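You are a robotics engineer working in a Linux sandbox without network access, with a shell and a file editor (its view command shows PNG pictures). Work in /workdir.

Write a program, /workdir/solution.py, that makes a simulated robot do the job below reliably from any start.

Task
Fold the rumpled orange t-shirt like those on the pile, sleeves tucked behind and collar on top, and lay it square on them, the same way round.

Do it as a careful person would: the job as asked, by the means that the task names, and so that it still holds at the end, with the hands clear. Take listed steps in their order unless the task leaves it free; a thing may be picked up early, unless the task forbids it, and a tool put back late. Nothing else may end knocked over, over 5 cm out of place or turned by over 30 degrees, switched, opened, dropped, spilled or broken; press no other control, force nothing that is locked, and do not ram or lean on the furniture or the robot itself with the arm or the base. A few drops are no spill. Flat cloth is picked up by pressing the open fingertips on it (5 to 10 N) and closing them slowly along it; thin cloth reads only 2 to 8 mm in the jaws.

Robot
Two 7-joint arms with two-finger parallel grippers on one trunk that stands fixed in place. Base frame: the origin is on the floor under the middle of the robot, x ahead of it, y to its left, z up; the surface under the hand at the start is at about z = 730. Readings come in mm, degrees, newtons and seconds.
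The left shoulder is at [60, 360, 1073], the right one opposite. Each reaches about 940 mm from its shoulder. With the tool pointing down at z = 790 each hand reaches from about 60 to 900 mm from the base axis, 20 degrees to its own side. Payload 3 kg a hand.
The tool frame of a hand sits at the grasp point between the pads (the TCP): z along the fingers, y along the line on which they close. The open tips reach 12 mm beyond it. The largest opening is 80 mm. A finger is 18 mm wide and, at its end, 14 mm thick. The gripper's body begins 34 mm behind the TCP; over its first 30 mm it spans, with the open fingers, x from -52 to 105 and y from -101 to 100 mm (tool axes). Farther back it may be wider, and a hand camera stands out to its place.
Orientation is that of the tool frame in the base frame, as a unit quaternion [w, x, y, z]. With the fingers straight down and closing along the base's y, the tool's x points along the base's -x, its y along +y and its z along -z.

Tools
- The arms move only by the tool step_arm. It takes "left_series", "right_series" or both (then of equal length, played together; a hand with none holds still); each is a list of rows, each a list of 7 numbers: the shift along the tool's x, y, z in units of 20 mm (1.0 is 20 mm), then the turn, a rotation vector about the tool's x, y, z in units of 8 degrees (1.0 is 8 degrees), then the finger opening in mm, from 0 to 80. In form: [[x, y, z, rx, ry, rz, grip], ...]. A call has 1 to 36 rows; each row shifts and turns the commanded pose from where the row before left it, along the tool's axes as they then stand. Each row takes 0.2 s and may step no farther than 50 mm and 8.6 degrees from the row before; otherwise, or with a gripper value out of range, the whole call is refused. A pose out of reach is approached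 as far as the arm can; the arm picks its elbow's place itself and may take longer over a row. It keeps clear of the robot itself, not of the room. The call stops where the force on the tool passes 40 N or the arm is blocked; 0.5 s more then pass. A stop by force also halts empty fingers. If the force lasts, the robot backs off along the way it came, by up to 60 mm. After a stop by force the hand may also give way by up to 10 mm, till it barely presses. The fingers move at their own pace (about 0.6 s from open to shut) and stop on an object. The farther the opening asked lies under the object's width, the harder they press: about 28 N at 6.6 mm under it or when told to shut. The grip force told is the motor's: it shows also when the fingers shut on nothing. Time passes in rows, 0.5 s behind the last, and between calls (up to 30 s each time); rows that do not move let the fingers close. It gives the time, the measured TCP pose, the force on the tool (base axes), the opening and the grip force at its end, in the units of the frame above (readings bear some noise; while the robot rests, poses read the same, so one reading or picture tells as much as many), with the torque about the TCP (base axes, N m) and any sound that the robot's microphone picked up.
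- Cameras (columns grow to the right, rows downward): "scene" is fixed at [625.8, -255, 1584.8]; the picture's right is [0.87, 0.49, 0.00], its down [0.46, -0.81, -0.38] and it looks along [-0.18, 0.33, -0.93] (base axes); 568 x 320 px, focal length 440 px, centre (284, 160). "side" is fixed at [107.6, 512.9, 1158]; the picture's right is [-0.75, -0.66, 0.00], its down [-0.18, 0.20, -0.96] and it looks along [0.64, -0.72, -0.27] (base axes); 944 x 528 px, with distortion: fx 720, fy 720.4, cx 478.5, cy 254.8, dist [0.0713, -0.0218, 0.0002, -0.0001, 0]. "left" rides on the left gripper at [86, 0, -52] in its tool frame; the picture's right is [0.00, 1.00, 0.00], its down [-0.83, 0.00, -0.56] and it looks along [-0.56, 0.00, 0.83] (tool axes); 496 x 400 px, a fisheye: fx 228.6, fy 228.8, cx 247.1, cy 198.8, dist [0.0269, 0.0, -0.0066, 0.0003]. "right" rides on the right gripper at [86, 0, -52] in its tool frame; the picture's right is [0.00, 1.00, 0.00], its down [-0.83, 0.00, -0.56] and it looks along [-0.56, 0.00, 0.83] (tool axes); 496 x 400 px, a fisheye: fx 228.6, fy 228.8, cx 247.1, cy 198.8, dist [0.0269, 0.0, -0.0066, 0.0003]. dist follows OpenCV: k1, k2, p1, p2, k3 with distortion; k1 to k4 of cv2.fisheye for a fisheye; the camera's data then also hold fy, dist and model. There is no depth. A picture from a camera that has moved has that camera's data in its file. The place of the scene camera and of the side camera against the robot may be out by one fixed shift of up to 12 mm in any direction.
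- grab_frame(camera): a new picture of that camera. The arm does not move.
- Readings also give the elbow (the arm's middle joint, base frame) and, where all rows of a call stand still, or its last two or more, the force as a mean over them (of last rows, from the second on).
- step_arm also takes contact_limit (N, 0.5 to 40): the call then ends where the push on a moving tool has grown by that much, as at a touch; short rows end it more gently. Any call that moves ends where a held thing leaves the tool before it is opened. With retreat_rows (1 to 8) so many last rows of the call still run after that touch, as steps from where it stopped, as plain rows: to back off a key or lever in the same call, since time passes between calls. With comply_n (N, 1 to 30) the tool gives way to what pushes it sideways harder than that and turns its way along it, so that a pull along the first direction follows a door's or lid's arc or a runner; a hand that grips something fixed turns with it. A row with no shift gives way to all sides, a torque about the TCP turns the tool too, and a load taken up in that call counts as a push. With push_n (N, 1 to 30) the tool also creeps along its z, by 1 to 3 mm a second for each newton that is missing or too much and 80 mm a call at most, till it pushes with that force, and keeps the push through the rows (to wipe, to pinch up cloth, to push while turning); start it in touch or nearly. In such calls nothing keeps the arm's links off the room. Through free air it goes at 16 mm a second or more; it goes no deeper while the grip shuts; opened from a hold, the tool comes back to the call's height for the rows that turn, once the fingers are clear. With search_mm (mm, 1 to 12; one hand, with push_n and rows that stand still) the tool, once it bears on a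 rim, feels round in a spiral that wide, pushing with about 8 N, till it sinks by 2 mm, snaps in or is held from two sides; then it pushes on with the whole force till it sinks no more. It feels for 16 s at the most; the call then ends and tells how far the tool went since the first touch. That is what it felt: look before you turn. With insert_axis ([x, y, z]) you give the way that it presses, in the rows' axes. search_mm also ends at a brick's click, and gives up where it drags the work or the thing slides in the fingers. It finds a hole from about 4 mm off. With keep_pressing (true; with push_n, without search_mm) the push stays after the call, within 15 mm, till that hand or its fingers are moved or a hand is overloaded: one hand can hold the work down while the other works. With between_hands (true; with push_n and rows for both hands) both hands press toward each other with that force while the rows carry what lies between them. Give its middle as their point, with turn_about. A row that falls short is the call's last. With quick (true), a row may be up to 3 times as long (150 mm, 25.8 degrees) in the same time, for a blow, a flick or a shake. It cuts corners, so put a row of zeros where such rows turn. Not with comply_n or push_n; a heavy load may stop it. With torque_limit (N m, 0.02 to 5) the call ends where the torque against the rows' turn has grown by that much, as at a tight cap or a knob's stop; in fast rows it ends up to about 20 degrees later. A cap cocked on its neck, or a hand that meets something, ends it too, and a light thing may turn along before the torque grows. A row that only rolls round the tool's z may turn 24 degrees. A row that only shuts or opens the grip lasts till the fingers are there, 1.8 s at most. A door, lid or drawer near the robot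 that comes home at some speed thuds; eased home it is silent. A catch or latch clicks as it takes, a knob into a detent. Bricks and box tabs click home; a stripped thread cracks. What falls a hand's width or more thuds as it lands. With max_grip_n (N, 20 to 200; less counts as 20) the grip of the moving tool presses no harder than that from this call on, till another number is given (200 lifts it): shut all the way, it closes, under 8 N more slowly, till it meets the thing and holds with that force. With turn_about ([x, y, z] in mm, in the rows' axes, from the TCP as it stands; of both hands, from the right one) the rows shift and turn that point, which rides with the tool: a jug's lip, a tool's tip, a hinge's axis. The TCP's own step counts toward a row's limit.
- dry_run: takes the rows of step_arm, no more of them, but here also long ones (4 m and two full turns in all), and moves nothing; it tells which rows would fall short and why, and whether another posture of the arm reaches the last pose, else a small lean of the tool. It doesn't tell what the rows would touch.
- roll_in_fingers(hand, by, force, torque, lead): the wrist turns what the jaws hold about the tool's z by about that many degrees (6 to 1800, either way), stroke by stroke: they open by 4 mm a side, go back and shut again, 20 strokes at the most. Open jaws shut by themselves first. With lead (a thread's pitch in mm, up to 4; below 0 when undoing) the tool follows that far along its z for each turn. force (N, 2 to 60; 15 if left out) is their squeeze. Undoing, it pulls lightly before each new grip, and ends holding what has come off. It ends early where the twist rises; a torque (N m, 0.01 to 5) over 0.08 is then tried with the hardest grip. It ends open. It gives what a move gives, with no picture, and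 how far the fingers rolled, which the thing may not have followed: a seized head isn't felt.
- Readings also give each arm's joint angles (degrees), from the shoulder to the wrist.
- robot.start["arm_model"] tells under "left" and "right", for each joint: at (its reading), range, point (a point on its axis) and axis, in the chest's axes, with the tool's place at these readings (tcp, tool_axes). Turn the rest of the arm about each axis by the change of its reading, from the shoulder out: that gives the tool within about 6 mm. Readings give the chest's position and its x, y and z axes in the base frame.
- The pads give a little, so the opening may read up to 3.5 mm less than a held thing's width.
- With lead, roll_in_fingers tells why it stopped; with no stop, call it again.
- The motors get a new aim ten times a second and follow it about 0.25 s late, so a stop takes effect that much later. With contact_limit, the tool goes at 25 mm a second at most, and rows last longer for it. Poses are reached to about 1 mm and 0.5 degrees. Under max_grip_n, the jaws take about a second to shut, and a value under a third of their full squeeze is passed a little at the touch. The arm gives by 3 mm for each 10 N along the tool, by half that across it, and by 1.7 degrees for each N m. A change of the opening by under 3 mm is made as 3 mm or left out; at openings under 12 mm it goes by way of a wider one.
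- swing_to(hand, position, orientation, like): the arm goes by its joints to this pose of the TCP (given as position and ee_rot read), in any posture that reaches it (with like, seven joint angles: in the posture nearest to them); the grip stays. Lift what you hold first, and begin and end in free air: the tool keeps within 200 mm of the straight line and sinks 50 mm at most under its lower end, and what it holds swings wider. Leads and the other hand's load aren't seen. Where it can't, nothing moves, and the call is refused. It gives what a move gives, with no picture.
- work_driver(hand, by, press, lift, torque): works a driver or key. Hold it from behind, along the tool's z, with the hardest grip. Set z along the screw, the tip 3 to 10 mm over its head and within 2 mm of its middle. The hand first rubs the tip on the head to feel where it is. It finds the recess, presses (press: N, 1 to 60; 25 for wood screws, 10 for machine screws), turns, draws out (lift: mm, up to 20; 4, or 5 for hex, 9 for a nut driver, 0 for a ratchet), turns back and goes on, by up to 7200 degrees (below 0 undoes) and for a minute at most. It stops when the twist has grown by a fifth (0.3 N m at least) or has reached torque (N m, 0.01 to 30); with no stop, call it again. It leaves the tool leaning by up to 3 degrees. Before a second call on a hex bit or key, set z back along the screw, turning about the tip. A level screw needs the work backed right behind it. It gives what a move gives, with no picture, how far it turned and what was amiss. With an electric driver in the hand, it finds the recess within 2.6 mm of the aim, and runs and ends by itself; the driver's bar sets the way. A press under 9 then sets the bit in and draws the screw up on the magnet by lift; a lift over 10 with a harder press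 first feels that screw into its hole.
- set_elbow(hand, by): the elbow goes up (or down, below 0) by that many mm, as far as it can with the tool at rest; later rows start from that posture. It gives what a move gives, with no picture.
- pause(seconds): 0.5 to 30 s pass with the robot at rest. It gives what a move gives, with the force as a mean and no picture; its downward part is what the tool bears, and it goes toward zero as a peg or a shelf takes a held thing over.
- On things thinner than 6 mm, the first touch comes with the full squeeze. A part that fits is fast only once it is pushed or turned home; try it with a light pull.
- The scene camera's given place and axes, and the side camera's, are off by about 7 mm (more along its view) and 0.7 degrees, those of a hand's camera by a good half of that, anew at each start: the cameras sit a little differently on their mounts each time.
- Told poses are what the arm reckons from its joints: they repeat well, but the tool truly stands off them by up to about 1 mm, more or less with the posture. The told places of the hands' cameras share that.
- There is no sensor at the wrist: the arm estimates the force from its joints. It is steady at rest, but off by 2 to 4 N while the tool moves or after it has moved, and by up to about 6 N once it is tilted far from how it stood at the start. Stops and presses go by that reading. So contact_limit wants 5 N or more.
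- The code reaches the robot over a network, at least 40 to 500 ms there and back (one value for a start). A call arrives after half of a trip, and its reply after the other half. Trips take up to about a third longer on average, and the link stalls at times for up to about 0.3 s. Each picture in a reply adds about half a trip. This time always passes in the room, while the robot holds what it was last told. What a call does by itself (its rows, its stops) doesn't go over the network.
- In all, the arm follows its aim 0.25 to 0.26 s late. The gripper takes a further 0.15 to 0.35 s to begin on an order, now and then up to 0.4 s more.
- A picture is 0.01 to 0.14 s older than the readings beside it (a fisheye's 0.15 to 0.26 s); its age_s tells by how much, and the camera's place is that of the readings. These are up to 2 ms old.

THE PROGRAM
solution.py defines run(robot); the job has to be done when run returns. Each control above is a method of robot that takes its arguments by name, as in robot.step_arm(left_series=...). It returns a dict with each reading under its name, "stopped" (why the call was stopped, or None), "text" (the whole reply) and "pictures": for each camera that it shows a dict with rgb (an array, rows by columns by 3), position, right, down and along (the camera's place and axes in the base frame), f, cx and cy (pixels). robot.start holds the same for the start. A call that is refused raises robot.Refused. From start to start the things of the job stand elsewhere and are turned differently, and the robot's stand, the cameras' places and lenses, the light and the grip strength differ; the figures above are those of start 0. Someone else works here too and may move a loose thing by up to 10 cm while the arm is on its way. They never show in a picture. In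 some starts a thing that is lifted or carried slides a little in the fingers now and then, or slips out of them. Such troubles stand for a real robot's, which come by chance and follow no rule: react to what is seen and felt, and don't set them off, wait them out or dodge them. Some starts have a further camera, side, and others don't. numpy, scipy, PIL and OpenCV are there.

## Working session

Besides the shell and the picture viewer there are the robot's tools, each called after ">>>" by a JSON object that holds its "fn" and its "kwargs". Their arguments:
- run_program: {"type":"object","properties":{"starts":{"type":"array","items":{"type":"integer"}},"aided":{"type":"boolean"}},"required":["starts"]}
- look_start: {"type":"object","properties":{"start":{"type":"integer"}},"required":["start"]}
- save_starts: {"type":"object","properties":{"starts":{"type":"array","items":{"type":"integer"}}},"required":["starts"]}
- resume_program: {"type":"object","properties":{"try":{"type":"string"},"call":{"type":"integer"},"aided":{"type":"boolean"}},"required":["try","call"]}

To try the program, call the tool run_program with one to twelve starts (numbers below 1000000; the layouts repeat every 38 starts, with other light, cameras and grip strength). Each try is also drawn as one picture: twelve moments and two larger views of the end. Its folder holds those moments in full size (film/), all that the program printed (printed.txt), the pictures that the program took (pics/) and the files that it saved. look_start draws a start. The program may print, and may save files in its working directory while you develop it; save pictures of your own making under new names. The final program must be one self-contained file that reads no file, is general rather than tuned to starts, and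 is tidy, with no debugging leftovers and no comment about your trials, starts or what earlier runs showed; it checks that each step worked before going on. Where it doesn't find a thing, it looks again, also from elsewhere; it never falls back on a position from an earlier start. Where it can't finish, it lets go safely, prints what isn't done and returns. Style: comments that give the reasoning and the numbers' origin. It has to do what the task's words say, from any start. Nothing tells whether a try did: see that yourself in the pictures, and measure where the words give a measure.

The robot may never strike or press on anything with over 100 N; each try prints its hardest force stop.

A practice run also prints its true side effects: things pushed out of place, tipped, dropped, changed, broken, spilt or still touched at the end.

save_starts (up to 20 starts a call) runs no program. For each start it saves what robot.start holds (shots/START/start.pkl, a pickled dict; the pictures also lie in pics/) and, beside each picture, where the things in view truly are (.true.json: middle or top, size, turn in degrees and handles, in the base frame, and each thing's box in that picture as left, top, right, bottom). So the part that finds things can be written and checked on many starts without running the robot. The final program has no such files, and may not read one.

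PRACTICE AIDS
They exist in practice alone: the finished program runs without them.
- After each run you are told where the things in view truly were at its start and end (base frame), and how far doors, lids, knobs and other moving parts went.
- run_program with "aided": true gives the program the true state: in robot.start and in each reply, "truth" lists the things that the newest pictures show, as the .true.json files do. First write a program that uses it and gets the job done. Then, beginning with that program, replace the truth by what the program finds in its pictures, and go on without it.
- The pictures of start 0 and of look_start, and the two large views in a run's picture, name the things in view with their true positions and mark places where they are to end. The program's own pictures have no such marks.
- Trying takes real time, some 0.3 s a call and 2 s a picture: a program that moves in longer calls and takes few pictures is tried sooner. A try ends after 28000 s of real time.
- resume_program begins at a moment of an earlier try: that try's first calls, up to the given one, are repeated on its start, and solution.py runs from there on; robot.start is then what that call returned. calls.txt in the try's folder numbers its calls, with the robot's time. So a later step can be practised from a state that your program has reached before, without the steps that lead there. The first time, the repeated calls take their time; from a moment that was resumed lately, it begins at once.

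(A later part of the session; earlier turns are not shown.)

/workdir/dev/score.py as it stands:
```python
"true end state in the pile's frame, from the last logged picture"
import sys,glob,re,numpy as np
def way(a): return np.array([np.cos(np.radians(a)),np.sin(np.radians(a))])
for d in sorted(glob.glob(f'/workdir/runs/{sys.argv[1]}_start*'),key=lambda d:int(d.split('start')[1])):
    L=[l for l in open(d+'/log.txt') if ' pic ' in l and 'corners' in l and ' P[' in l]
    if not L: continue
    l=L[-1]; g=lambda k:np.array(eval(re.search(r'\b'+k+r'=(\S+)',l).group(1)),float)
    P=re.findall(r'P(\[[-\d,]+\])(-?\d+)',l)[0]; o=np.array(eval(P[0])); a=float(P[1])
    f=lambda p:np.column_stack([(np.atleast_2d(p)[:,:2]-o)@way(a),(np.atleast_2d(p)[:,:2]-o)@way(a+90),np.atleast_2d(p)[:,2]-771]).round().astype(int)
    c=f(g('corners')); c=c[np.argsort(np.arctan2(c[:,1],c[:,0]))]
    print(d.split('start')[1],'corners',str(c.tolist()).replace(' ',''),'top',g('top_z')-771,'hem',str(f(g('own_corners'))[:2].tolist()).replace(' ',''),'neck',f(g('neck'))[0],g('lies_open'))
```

```bash
cd /workdir; for n in 1 2 3 7 11 13 26 28; do echo "=== $n"; grep -v '^  \|Traceback\| pic \|<run_path' runs/017_start$n/log.txt | tail -n 7 | cut -c1-250; done; python3 dev/sheet.py 017 all '_rope|_diag|_laid' 8 360 0.33
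```

```text
=== 1
pinched {'right': 0.0}
#32 [534s t=78.9] step 1  | r [717,192,760] F[0,2,0] w43.5 q[42,80,0,43,-26,35,-72] 
#33 [541s t=80.1] step 1  | r [716,191,760] F[0,2,1] w43.3 q[42,79,0,44,-26,35,-72] 
#34 [556s t=82.4] step 4 {'push_n': 7.0} | r [722,192,751] F[-2,1,0] w0.0 q[41,84,0,36,-25,37,-74] 
pinched {'right': 0.0}
#35 [565s t=84.0] step 1  | r [716,192,760] F[0,1,2] w43.5 q[42,79,0,43,-26,35,-72] 

=== 2
#24 [406s t=61.6] step 15  | l [470,555,801] F[0,2,1] w4.0 q[-6,18,-16,145,16,18,-37] | r [472,78,799] F[0,1,-1] w4.2 q[42,34,4,116,-5,31,-40] 
#25 [419s t=62.7] step 1  | l [471,554,779] F[0,0,2] w4.0 q[-8,22,-13,144,18,16,-38] | r [471,91,765] F[1,-1,-1] w4.2 q[43,39,4,112,-5,30,-39] 
#26 [433s t=64.3] step 1  | r [471,91,765] F[1,0,0] w50.0 q[44,39,4,112,-6,29,-38] 
#27 [458s t=67.5] step 11  | r [630,225,1130] F[1,1,0] w80.0 q[45,47,4,45,-11,72,-39] 
diagonal 519 136 [687. 276.] print 0.0
#29 [491s t=71.7] step 12  | r [690,276,779] F[1,-1,2] w44.0 q[42,90,7,33,-18,10,-80] stopped in row 12 (right hand): the force on the tool passed its limit at 40 N (the readings are from after the stop); the commanded pose is now the measured one ri

=== 3
#35 [551s t=78.6] step 25  | l [794,302,1171] F[0,-3,0] w3.8 q[15,45,-41,47,57,101,-99] | r [797,-88,1140] F[-2,-1,0] w4.2 q[16,46,8,43,-6,82,-68] 
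#36 [581s t=83.0] step 18  | l [325,307,759] F[1,-1,1] w3.8 q[68,20,-37,165,71,14,-129] | r [340,-86,756] F[-3,2,0] w4.2 q[38,21,3,154,-16,5,-33] 
#37 [589s t=84.4] step 1  | l [326,305,758] F[0,1,1] w35.8 q[68,20,-37,164,71,15,-129] | r [338,-88,758] F[-2,0,0] w36.2 q[36,20,5,154,-16,5,-34] 
#38 [603s t=87.8] step 10  | l [460,302,1130] F[0,1,0] w80.0 q[129,45,-131,136,28,78,-107] | r [461,-97,1130] F[-3,-2,-1] w79.6 q[22,-12,12,123,-1,72,-56] 
#39 [608s t=92.7] swin 0 {'hand': 'left'} | l [460,304,1130] F[1,-1,0] w80.0 q[10,-27,0,137,-5,71,-78] 
laid score 295 angle 129.6 [621. -53.] up False

=== 7
#24 [384s t=49.4] step 15  | l [432,550,798] F[0,-1,0] w4.0 q[-7,15,-16,151,18,14,-40] | r [432,65,801] F[0,-1,-1] w3.6 q[40,29,8,124,-8,28,-36] 
#25 [392s t=50.1] step 1  | l [431,549,781] F[-2,0,1] w4.0 q[-10,19,-13,151,21,12,-43] | r [431,80,765] F[-1,-2,-2] w3.6 q[42,36,7,119,-9,26,-34] 
#26 [405s t=51.7] step 1  | r [431,80,764] F[-1,-2,-3] w49.6 q[42,36,7,120,-9,25,-34] 
#27 [430s t=54.5] step 11  | r [590,217,1130] F[-1,-1,-2] w79.6 q[46,45,6,45,-12,82,-38] 
diagonal 561 142 [663. 277.] print 0.0
#29 [463s t=58.4] step 12  | r [662,282,767] F[-2,-1,2] w43.6 q[48,83,-4,41,-33,20,-60] stopped in row 12 (right hand): the force on the tool passed its limit at 40 N (the readings are from after the stop); the commanded pose is now the measured one

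=== 11
#27 [434s t=61.9] step 18  | l [527,564,801] F[0,-1,0] w3.6 q[-6,24,-16,134,17,24,-36] | r [528,86,799] F[3,-1,0] w3.7 q[39,39,5,104,-6,36,-43] 
#28 [443s t=62.7] step 1  | l [527,566,780] F[0,0,0] w3.6 q[-8,27,-14,133,19,21,-38] | r [527,101,766] F[1,-1,0] w3.7 q[40,45,5,100,-6,35,-41] 
#29 [456s t=64.1] step 1  | r [528,101,764] F[2,0,-1] w50.0 q[40,45,5,100,-6,35,-42] 
#30 [486s t=67.3] step 12  | r [687,236,1130] F[0,0,-4] w80.1 q[43,50,3,44,-13,56,-38] 
diagonal 409 138 [721. 293.] print 0.0
#32 [519s t=70.8] step 13  | r [719,290,888] F[0,2,-2] w44.0 q[49,88,-20,27,-6,11,-67]  right hand out of reach, approached as far as the arm can: row 10 (row 10: the arm is stretched; short by 36.0 mm and 3.0 degrees)

=== 13
#23 [325s t=52.9] step 16  | l [746,342,1126] F[-1,-1,1] w3.4 q[19,26,-24,76,11,80,-4] | r [746,-132,1127] F[0,0,-1] w4.7 q[16,34,4,62,-3,84,-70] 
#24 [361s t=56.4] step 14  | l [376,341,800] F[0,0,0] w3.4 q[23,5,-16,169,14,6,-6] | r [374,-130,802] F[2,-1,1] w4.7 q[25,11,10,157,-8,12,-48] 
#25 [372s t=57.5] step 1  | l [374,341,780] F[-1,0,-1] w3.4 q[19,11,-7,167,30,2,-19] | r [375,-118,765] F[0,0,1] w4.7 q[32,20,3,154,-10,7,-45] 
#26 [385s t=58.9] step 1  | r [374,-117,765] F[1,0,0] w49.6 q[32,20,3,154,-10,7,-45] 
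#27 [410s t=61.8] step 10  | r [537,13,1129] F[2,-1,0] w79.7 q[27,13,15,92,-10,82,-46] 
diagonal 379 134 [570.  60.] print 0.0

=== 26
#23 [265s t=46.1] step 1  | l [457,459,759] F[-2,0,-2] w43.6 q[-7,22,-4,151,13,7,-32] | r [457,-59,759] F[0,-1,0] w43.6 q[26,29,9,135,-14,17,-65] 
#24 [276s t=47.4] step 3  | l [456,459,746] F[2,0,0] w43.6 q[-8,24,-3,151,14,5,-32] | r [455,-60,746] F[-1,0,0] w43.6 q[27,31,8,134,-15,15,-64] 
#25 [296s t=49.2] step 4 {'push_n': 7.0} | l [456,459,745] F[-1,-1,0] w3.8 q[-9,24,-2,150,14,6,-33] | r [456,-62,742] F[-1,0,1] w28.8 q[26,32,8,134,-15,15,-65] stopped in row 3 (right hand): the force on the tool passed its limit at 40 N (the reading
pinch trouble a move fell short: stopped in row 3 (right hand): the force on the tool passed its limit at 40 N (the readings are from after the stop); the commanded pose is now the measured one
pinched {'left': 3.8, 'right': 28.8}
#26 [308s t=50.5] step 1  | l [456,459,758] F[0,0,0] w43.8 q[-8,22,-3,151,13,8,-33] | r [456,-62,759] F[0,0,0] w43.6 q[25,29,9,135,-15,17,-65] 

=== 28
#115 [978s t=225.7] swin 0 {'hand': 'left'} | l [435,449,950] F[-1,0,-1] w43.9 q[-17,-10,5,147,-2,57,-190] 
#116 [979s t=227.7] swin 0 {'hand': 'right'} | r [272,188,950] F[-1,0,-1] w44.1 q[46,15,26,121,-29,44,91] 
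PERFORM carry 34 {(0.5, 0.5): 3, (0.0, 0.5): 3, (0.5, 0.0): 3, (0.5, 1.0): 3, (1.0, 0.5): 3, (0.0, 0.0): 3, (0.0, 1.0): 3, (1.0, 0.0): 3, (1.0, 1.0): 3}
pitch {'left': np.float64(14.0), 'right': np.float64(14.0)}
#117 [981s t=229.3] step 4  | l [434,320,830] F[-2,-1,0] w43.9 q[-8,7,13,151,0,36,-174] | r [269,317,829] F[1,2,-1] w44.1 q[59,46,20,90,-38,48,98] 
#118 [982s t=230.3] step 3  | l [435,318,778] F[-2,-1,1] w43.9 q[-7,17,11,150,-4,28,-171] | r [271,318,812] F[-1,1,-1] w44.1 q[59,48,19,89,-39,47,99]  right hand out of reach, approached as far as the arm can: row 2 (row 2: the arm would meet the rob
```

View /workdir/view/a.jpg

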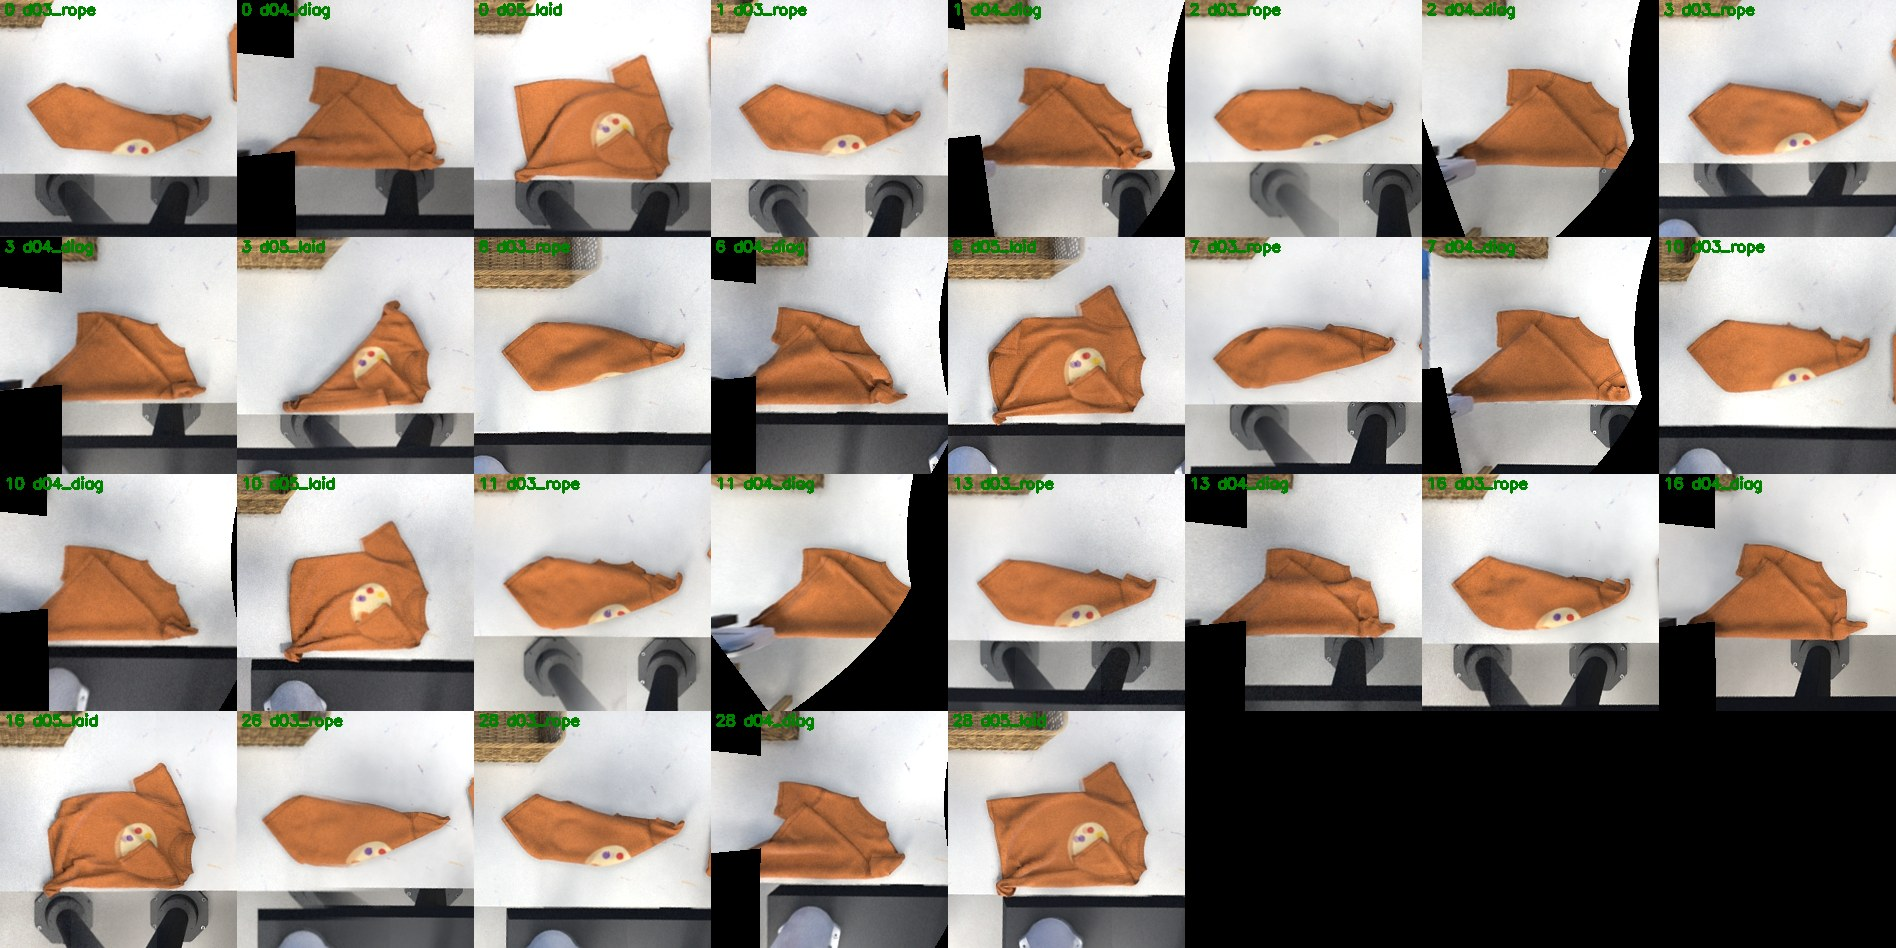

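```bash
cd /workdir && for n in 0 6 10 16 28; do echo "== $n"; grep -h '^zigzag\|^strip\|^carry\|^rope\|^line' runs/017_start$n/log.txt | awk '!/^strip/ || !s++' | cut -c1-230; done; python3 dev/score.py 017 | grep '^0 \|^6 \|^10 \|^16 '; grep -B3 -A3 'passed its' runs/017_start3/log.txt | cut -c1-220; python3 dev/sheet.py 017 0,6,10,16 'd06_strip|carry_side|_end' 5 260 0.72
```

```text
== 0
rope {'left': array([560., 350.]), 'right': array([ 514., -202.])} reach 525 length 554
line tip [  6. -60.] top [  42. -127.] corner [ 493. -121.] hem [478. -65.]
line tip [  3. -53.] top [  36. -124.] corner [ 499. -148.] hem [497. -92.]
line tip [  8. -51.] top [  29. -102.] corner [ 505. -171.] hem [504. -93.]
zigzag {'right': 195, 'left': 195}
strip [481. 114.] -91.3 length 494 near [-95.0, -95.0, -96.0, -98.0, -98.0, -95.0, -94.0] far [92.0, 96.0, 98.0, 95.0, 93.0, 94.0, 95.0] widths [187.0, 191.0, 194.0, 193.0, 191.0, 189.0, 189.0] print [([78.0, 2.0], -0.9)]
carry 150 half 82
== 6
rope {'left': array([442., 304.]), 'right': array([ 462., -244.])} reach 534 length 548
line tip [  4. -55.] top [  30. -106.] corner [430. -95.] hem [473. -18.]
zigzag {'right': 195, 'left': 195}
strip [350.  63.] -88.5 length 488 near [-98.0, -89.0, -97.0, -97.0, -96.0, -96.0, -97.0] far [99.0, 88.0, 94.0, 96.0, 95.0, 97.0, 98.0] widths [197.0, 177.0, 191.0, 193.0, 191.0, 193.0, 195.0] print [([72.0, -6.0], -6.0)]
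carry 175 half 82
== 10
rope {'left': array([430., 394.]), 'right': array([ 450., -154.])} reach 523 length 548
line tip [  8. -51.] top [ 26. -95.] corner [ 412. -128.] hem [422. -36.]
zigzag {'right': 180, 'left': 165}
strip [356. 170.] -89.5 length 438 near [-75.0, -79.0, -84.0, -84.0, -85.0, -83.0, -84.0] far [76.0, 80.0, 83.0, 81.0, 90.0, 84.0, 83.0] widths [151.0, 159.0, 167.0, 165.0, 175.0, 167.0, 167.0] print [([51.0, -8.0], -0.3)]
carry 150 half 82
== 16
rope {'left': array([580., 296.]), 'right': array([ 570., -240.])} reach 526 length 536
line tip [  7. -54.] top [  40. -124.] corner [ 412. -120.] hem [426. -64.]
line tip [  2. -57.] top [  37. -127.] corner [ 474. -131.] hem [487. -75.]
line tip [  6. -60.] top [  29. -110.] corner [ 465. -149.] hem [480. -59.]
zigzag {'right': 195, 'left': 170}
strip [522.  59.] -89.6 length 489 near [-69.0, -86.0, -94.0, -100.0, -97.0, -93.0, -87.0] far [82.0, 85.0, 89.0, 89.0, 90.0, 96.0, 100.0] widths [151.0, 171.0, 183.0, 189.0, 187.0, 189.0, 187.0] print [([65.0, -2.0], -3.7)]
carry 150 half 82
== 28
rope {'left': array([472., 516.]), 'right': array([454., -32.])} reach 527 length 548
line tip [  6. -57.] top [  39. -127.] corner [ 496. -118.] hem [474. -62.]
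line tip [  4. -59.] top [  40. -128.] corner [ 485. -101.] hem [485. -45.]
line tip [  6. -62.] top [  33. -119.] corner [ 496. -154.] hem [493. -69.]
zigzag {'right': 210, 'left': 180}
strip [354. 318.] -89.1 length 486 near [-88.0, -93.0, -98.0, -103.0, -104.0, -101.0, -98.0] far [89.0, 92.0, 97.0, 98.0, 97.0, 100.0, 103.0] widths [177.0, 185.0, 195.0, 201.0, 201.0, 201.0, 201.0] print [([76.0, -11.0], -7.3)]
carry 200 half 82
0 corners [[-112,-101,12],[110,-100,31],[116,114,-15],[-112,98,15]] top 40.0 hem [[116,114,-15],[88,-67,10]] neck [118   1   1] 0.31
6 corners [[-118,-97,15],[117,-120,-27],[99,108,12],[-112,98,21]] top 36.0 hem [[96,63,5],[121,-114,-19]] neck [111 -28   8] 0.31
10 corners [[-109,-92,12],[137,-109,-24],[131,117,-12],[-106,79,21]] top 36.0 hem [[141,77,-19],[141,-100,-21]] neck [ 84 -22   7] 0.3
16 corners [[-110,-101,18],[101,-113,7],[102,105,12],[-106,94,22]] top 52.0 hem [[85,-2,8],[80,-69,4]] neck [141 -12  14] 0.3
PERFORM open_up 35 {(0.0, 0.0): inf}
#20 [217s t=40.0] step 4  | l [438,296,758] F[1,1,0] w43.8 q[14,20,-2,156,7,5,3] | r [464,-204,758] F[-3,-2,-1] w44.0 q[20,23,1,147,-1,10,-110] 
#21 [228s t=41.2] step 3  | l [438,297,747] F[1,0,1] w43.8 q[12,22,-1,155,8,2,3] | r [465,-205,746] F[-3,0,1] w44.0 q[20,26,0,147,-2,8,-109] 
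#22 [252s t=43.8] step 4 {'push_n': 7.0} | l [438,296,745] F[0,0,3] w3.6 q[11,23,0,155,8,2,2] | r [464,-204,742] F[-3,0,1] w5.0 q[20,26,1,146,-2,8,-109] stopped in row 3 (right hand): the force on the tool passed its lim
pinch trouble a move fell short: stopped in row 3 (right hand): the force on the tool passed its limit at 40 N (the readings are from after the stop); the commanded pose is now the measured one
pinched {'left': 3.6, 'right': 5.0}
#23 [266s t=45.2] step 1  | l [438,297,758] F[0,0,0] w43.6 q[12,20,0,156,8,4,2] | r [464,-204,758] F[-2,-1,0] w44.0 q[19,23,1,147,-2,10,-109] 
#24 [272s t=46.6] step 3  | l [438,296,747] F[0,0,1] w43.6 q[11,22,0,155,8,2,2] | r [464,-204,747] F[-4,0,1] w44.0 q[19,26,1,147,-2,8,-109] 
```

View /workdir/view/a.jpg

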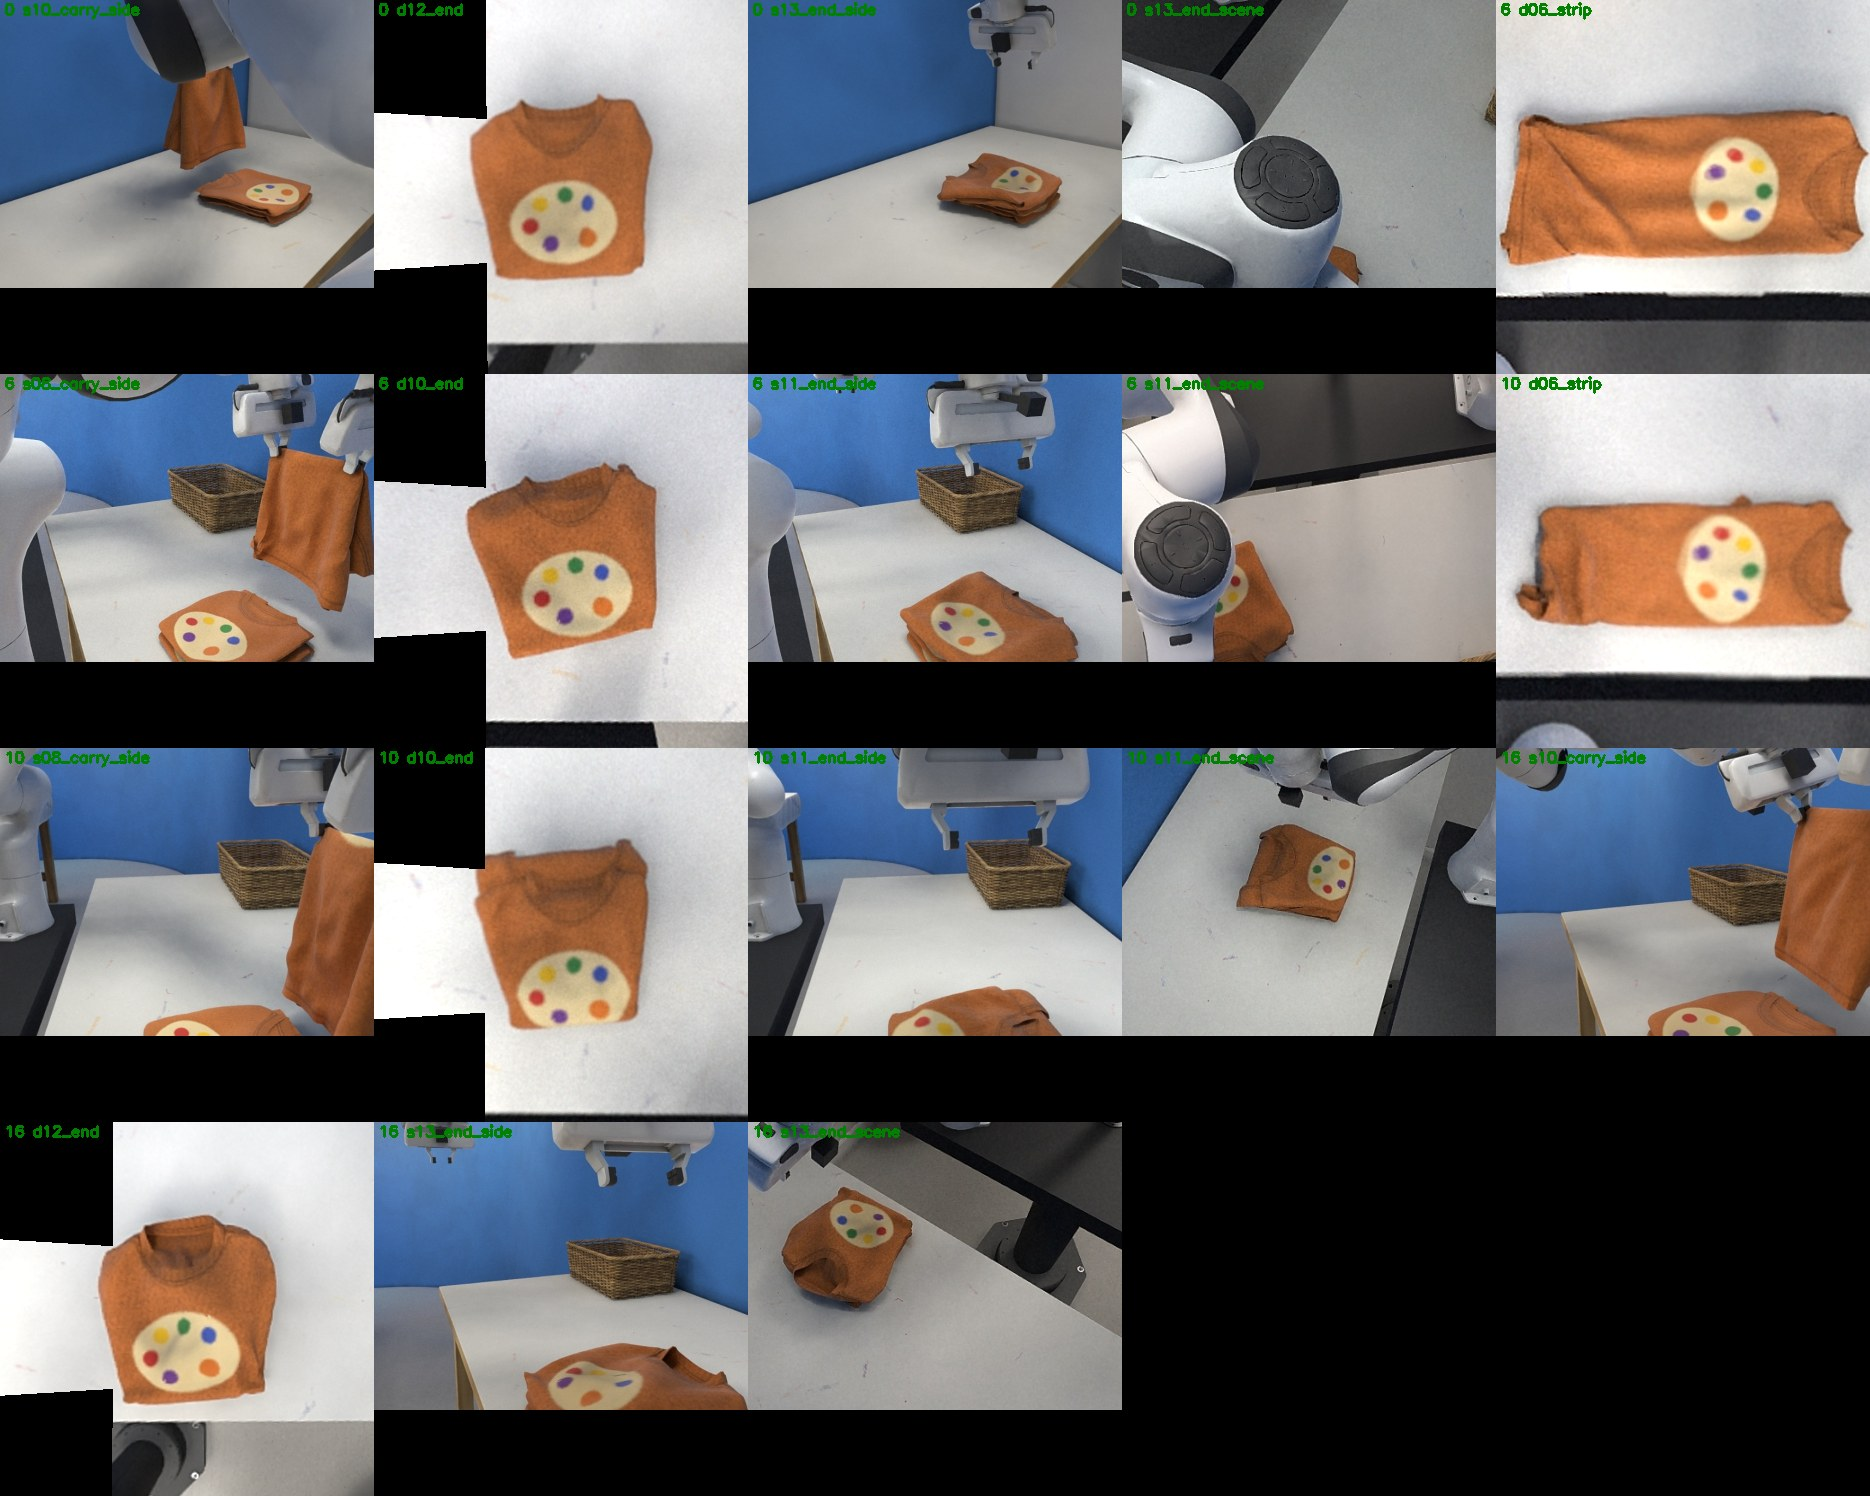

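```bash
cd /workdir && ls && ls src dev runs | head -100 && wc -l src/*.py && cat src/a_motion.py
```

```text
__pycache__
dev
pics
runs
shots
solution.py
src
start0
view
dev:
a_motion_014.py
a_motion_015.py
build.sh
c_job_010.py
c_job_014.py
c_job_015.py
c_job_016.py
cam.py
crop.py
fails.sh
fake.py
fake2.py
fake_script.py
layouts.py
lib0.py
mont.py
score.py
sheet.py
show.py
sol_008.py
stages.py
summ.py
t1.py
t2.py
t3.py
t4.py
t5.py
t6.py
t7.py
t8.py
t9.py
v1.py
v2.py
v3.py
v4.py
x_push.py
x_rehearse.py
zoom.py

runs:
002_start1
004_start0
005_start0
005_start22
005_start9
006_start9
007_start0
007_start1
007_start10
007_start11
007_start13
007_start16
007_start2
007_start26
007_start28
007_start3
007_start6
007_start7
008_start0
008_start1
008_start10
008_start11
008_start13
008_start16
008_start2
008_start26
008_start28
008_start3
008_start6
008_start7
009_start0
010_start0
010_start1
010_start10
010_start11
010_start13
010_start16
010_start2
010_start26
010_start28
010_start3
010_start6
010_start7
011_start0
011_start1
011_start10
011_start11
011_start2
011_start3
011_start6
011_start7
012_start0
012_start1
012_start10
012_start11
012_start13
012_start16
012_start2
012_start26
  257 src/a_motion.py
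   78 src/b2_shape.py
  138 src/b_vision.py
  497 src/c_job.py
   54 src/z_dev.py
 1024 total
import itertools
import re

import cv2
import numpy as np
from scipy.spatial import cKDTree
from scipy.spatial.transform import Rotation, Slerp

TABLE = 730.0
HANDS = ("left", "right")
OUT = {"left": 1.0, "right": -1.0}      # sign of y on a hand's own side
SHOULDER = {h: np.array([60.0, 360.0 * OUT[h], 1073.0]) for h in HANDS}
DOWN = np.diag([-1.0, 1.0, -1.0])       # fingers down, closing along y
TIP = 12.0                              # the fingertips reach this far past the TCP


class Trouble(Exception):
    """A step did not come out as planned; the table has to be looked at anew."""


def other(hand):
    return "right" if hand == "left" else "left"


def unit(v):
    v = np.asarray(v, float)
    return v / max(np.linalg.norm(v), 1e-9)


def heading(v):
    return float(np.degrees(np.arctan2(v[1], v[0])))


def way(degrees):
    return np.array([np.cos(np.radians(degrees)), np.sin(np.radians(degrees))])


def wrap(degrees, middle=0.0, period=360.0):
    return (degrees - middle + period / 2) % period - period / 2 + middle


# ---------------------------------------------------------------- moving

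def spare_reach(hand, position, finger_axis):
    """How much farther (mm) the wrist could go. From the arm model: the wrist centre lies
    207 mm behind the TCP and 88 mm off the tool's axis, and at most 719 mm from the shoulder."""
    to_shoulder = SHOULDER[hand] - (position - 207.0 * finger_axis)
    along = np.sum(to_shoulder * finger_axis, -1)
    across = np.sqrt(np.maximum(np.sum(to_shoulder ** 2, -1) - along ** 2, 0.0))
    return 719.0 - np.hypot(along, across - 88.0)


def attitude(yaw, pitch, roll):
    """Tool axes. At yaw 0 the hand's camera is on the robot's side and looks ahead;
    a positive pitch swings the fingers ahead, a positive roll to the hand's left."""
    angles = np.stack([yaw, -np.asarray(pitch), roll], -1)
    return Rotation.from_euler("ZYX", angles, degrees=True).as_matrix() @ DOWN


def ease_of_reach(hand, position, finger_axis):
    """Zero where the wrist is neither stretched out nor folded up, else the mm that are missing.
    The elbow's range lets the wrist come no nearer to the shoulder than 212 mm."""
    spare = spare_reach(hand, position, finger_axis)
    return np.minimum(spare - 8.0, 0.0) + np.minimum(719.0 - spare - 228.0, 0.0)


def leaned(hand, poses):
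    """Tool axes for rows of poses, leaning to or from the shoulder as far as reach demands."""
    axes = attitude(poses[:, 3], poses[:, 4], poses[:, 5])
    out = poses[:, :3] - SHOULDER[hand]
    hinge = np.stack([out[:, 1], -out[:, 0], 0 * out[:, 0]], -1)
    hinge /= np.linalg.norm(hinge, axis=1, keepdims=True)
    z = axes[:, :, 2]
    hinge[spare_reach(hand, poses[:, :3], z) > 250] *= -1
    leans = np.radians(np.arange(0.0, 70.0, 0.5))[:, None, None]
    tried = (z * np.cos(leans) + np.cross(hinge, z) * np.sin(leans)
             + hinge * np.sum(hinge * z, -1, keepdims=True) * (1 - np.cos(leans)))
    best = np.argmax(ease_of_reach(hand, poses[:, :3], tried), 0)
    return Rotation.from_rotvec(hinge * leans[best, 0]).as_matrix() @ axes


def between(frames, places):
    """Poses at fractional places in a list of them; the fingers take each opening at once."""
    poses = np.stack([np.interp(places, np.arange(len(frames)), c) for c in frames.T], 1)
    poses[:, 6] = frames[np.ceil(places - 1e-6).astype(int), 6]
    return poses


def level_pitch(hand, position, yaw, wanted=0.0):
    """The pitch nearest to the wanted one that brings a spot in reach with both fingertips level.
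    Beyond 22 degrees the hand's camera would touch the table."""
    pitches = np.array(sorted(np.arange(-35.0, 22.5), key=lambda p: abs(p - wanted)))
    axes = attitude(yaw + 0 * pitches, pitches, 0 * pitches)
    return pitches[np.argmax(ease_of_reach(hand, np.asarray(position), axes[:, :, 2]))]


class Arms:
    """Both arms, steered by poses [x, y, z, yaw, pitch, roll, opening] in the base frame."""

    def __init__(self, robot):
        self.robot = robot
        self.now = robot.start
        self.script = None              # while a list, moves are noted in it and not made
        self.aim = {}
        for h in HANDS:
            self.aim[h] = np.full(7, 0.0 if self.now[h + "_grasp_force"] > 10 else min(self.opening(h), 80.0))
            self._take_measured(h)

    def at(self, hand):
        return np.array(self.now[hand + "_position"], float)

    def axes(self, hand):
        w, x, y, z = self.now[hand + "_ee_rot"]
        return Rotation.from_quat([x, y, z, w]).as_matrix()

    def opening(self, hand):
        return float(self.now[hand + "_grip_width"])

    def picture(self, hand):
        return self.robot.grab_frame(camera=hand)["pictures"][hand]

    def _take_measured(self, hand):
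        yaw, pitch, roll = Rotation.from_matrix(self.axes(hand) @ DOWN).as_euler("ZYX", degrees=True)
        self.aim[hand][:6] = [*self.at(hand), wrap(yaw, -60 * OUT[hand]), -pitch, roll]

    def _keyframes(self, hand, steps, count):
        """Each step is a dict that changes the pose, or some of xy, x, y, z, yaw, pitch, roll and grip."""
        slots = {"pose": slice(0, 7), "xy": slice(0, 2), "x": 0, "y": 1, "z": 2, "yaw": 3, "pitch": 4, "roll": 5, "grip": 6}
        frames = [self.aim[hand].copy()]
        for step in list(steps) + [{}] * (count - len(steps)):
            frames.append(frames[-1].copy())
            for name, value in step.items():
                frames[-1][slots[name]] = value
        return np.array(frames)

    def move(self, steps, pace=45.0, ease=0, wait=0, **options):
        """Take the hands through their lists of steps, in time with each other. pace is in mm a
        row; ease spreads the start and the stop over that many rows, so that hanging cloth
        swings less; wait adds rows at rest."""
        count = max(len(s) for s in steps.values())
        frames = {h: self._keyframes(h, steps.get(h, []), count) for h in HANDS}
        if self.script is not None:
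            self.script += [{h: frames[h][k + 1] for h in HANDS} for k in range(count)]
            self.aim = {h: frames[h][-1].copy() for h in HANDS}
            return
        grid = np.linspace(0, count, 60 * count + 1)
        dense, axes, cost = {}, {}, np.zeros(len(grid) - 1)
        for h in steps:
            dense[h] = between(frames[h], grid)
            axes[h] = Rotation.from_matrix(leaned(h, dense[h]))
            shift = np.linalg.norm(np.diff(dense[h][:, :3], axis=0), axis=1)
            turn = np.degrees((axes[h][:-1].inv() * axes[h][1:]).magnitude())
            cost = np.maximum(cost, np.maximum(shift / pace, turn / 7.5))   # a row turns 8.6 at most
        done = np.concatenate([[0.0], np.cumsum(cost + 1e-6)])
        rows = max(int(np.ceil(done[-1] + ease - 0.01)), 1)
        k = np.arange(rows) + 0.5
        speed = np.minimum(1.0, np.minimum(k, rows - k) / ease) if ease else np.ones(rows)
        place = np.interp(np.cumsum(speed) / speed.sum() * done[-1], done, np.arange(len(grid)))
        place = np.concatenate([place, place[-1:].repeat(wait)])
        paths = {h: (between(frames[h], place / 60), Slerp(np.arange(len(grid)), axes[h])(place).as_matrix()) for h in steps}
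        for first in range(0, len(place), 36):
            self._play({h: (p[first:first + 36], r[first:first + 36]) for h, (p, r) in paths.items()}, options)

    def rows(self, steps, **options):
        """Play the steps as they are, one to a row, and go on from the height where they end."""
        poses = {h: self._keyframes(h, steps[h], len(steps[h]))[1:] for h in steps}
        self._play({h: (p, leaned(h, p)) for h, p in poses.items()}, options)
        for h in steps:
            self.aim[h][2] = self.at(h)[2]

    def _series(self, paths, longest=(49.5, 8.5)):
        """Rows, each in the tool's axes as the row before leaves them."""
        series = {}
        for h, (poses, axes) in paths.items():
            position, frame, rows = self.at(h), self.axes(h), []
            for pose, wanted in zip(poses, axes):
                shift = frame.T @ (pose[:3] - position)
                turn = np.degrees(Rotation.from_matrix(frame.T @ wanted).as_rotvec())
                shift *= min(1.0, longest[0] / max(np.linalg.norm(shift), 1e-9))
                turn *= min(1.0, longest[1] / max(np.linalg.norm(turn), 1e-9))
                rows.append([*(shift / 20).tolist(), *(turn / 8).tolist(), float(pose[6])])
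                position = position + frame @ shift
                frame = frame @ Rotation.from_rotvec(turn, degrees=True).as_matrix()
            series[h + "_series"] = rows
        return series

    def _play(self, paths, options):
        self.now = self.robot.step_arm(**self._series(paths), **options)
        short = False
        for h, (poses, _) in paths.items():
            self.aim[h] = poses[-1].copy()
            if np.linalg.norm(self.at(h) - poses[-1, :3]) > 12 or self.now["stopped"]:
                short = True
                self._take_measured(h)
        if short:
            raise Trouble("a move fell short: %s" % (self.now["stopped"] or "out of reach"))

    def swing(self, hand, pose, elbow):
        """Go by the joints to a pose in free air, with the elbow from upright (0) to turned out (1).
        Turned out, it keeps the forearms apart, and the wrist from lining up with the forearm."""
        inward = -OUT[hand] * heading(pose[:2] - SHOULDER[hand][:2])
        like = [inward - 60 * elbow, 55 * elbow, 75 * elbow, 125, -60 * elbow, 55, inward + OUT[hand] * pose[3] + 20 * elbow]
        x, y, z, w = Rotation.from_matrix(leaned(hand, pose[None])[0]).as_quat().tolist()
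        try:
            self.now = self.robot.swing_to(hand=hand, position=pose[:3].tolist(), orientation=[w, x, y, z],
                                           like=[float(a) for a in like])
        except self.robot.Refused as refusal:
            log('swing refused', refusal)
            return False
        self.aim[hand][:6] = pose[:6]
        if np.linalg.norm(self.at(hand) - pose[:3]) > 12 or self.now["stopped"]:
            self._take_measured(hand)
        return True

    def travel(self, goals, clear=TABLE + 200.0, upright=True):
        """Take empty hands up and over to poses in free air. An arm that has wound itself up goes
        by its joints instead, and so does one whose elbow has strayed from upright."""
        poses = {h: self._keyframes(h, [goals[h]], 1)[-1] for h in goals}
        try:
            self.move({h: [dict(z=max(self.aim[h][2], clear)), goals[h]] for h in goals})
        except Trouble:
            if "force" in str(self.now["stopped"]):
                raise
        for h in goals:
            if np.linalg.norm(self.at(h) - poses[h][:3]) > 12 or (upright and abs(self.now[h + "_joint angles"][2]) > 35):
                self.swing(h, poses[h], 0.0)
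        if any(np.linalg.norm(self.at(h) - poses[h][:3]) > 12 for h in goals):
            self.move({h: [goals[h]] for h in goals})

    def perform(self, act, hands=HANDS, elbow=0.0):
        """Carry out the moves of act, whose first pose is in free air. An arm cannot change its
        posture while it holds cloth, so a dry run first picks elbows that get through all of them."""
        aim, self.script = {h: self.aim[h].copy() for h in HANDS}, []
        try:
            act()
        finally:
            script, self.script, self.aim = self.script, None, aim
        frames = {h: np.array([s[h] for s in script]) for h in hands}
        self.travel({h: dict(pose=frames[h][0]) for h in hands}, upright=not elbow)
        places = np.linspace(0, len(script) - 1, 36 // (len(script) - 1) * (len(script) - 1) + 1)[1:]
        paths = {h: (between(frames[h], places), leaned(h, between(frames[h], places))) for h in hands}
        posture, got = dict.fromkeys(hands, 0.0), {}

        def adopt(elbows):
            for h, e in zip(hands, elbows):
                if posture[h] != e and self.swing(h, frames[h][0], e):
                    posture[h] = e

        for elbows in sorted(itertools.product((0.0, 0.5, 1.0), repeat=len(hands)), key=lambda e: np.abs(np.subtract(e, elbow)).sum()):
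            adopt(elbows)
            text = self.robot.dry_run(**self._series(paths, (np.inf, np.inf)))["text"]
            got[elbows] = min([int(row) for row in re.findall(r"row (\d+):", text)], default=np.inf)
            if got[elbows] == np.inf:
                break
        adopt(max(got, key=got.get))
        log('PERFORM', act.__qualname__.split('.')[1], len(places), got)
        act()
```

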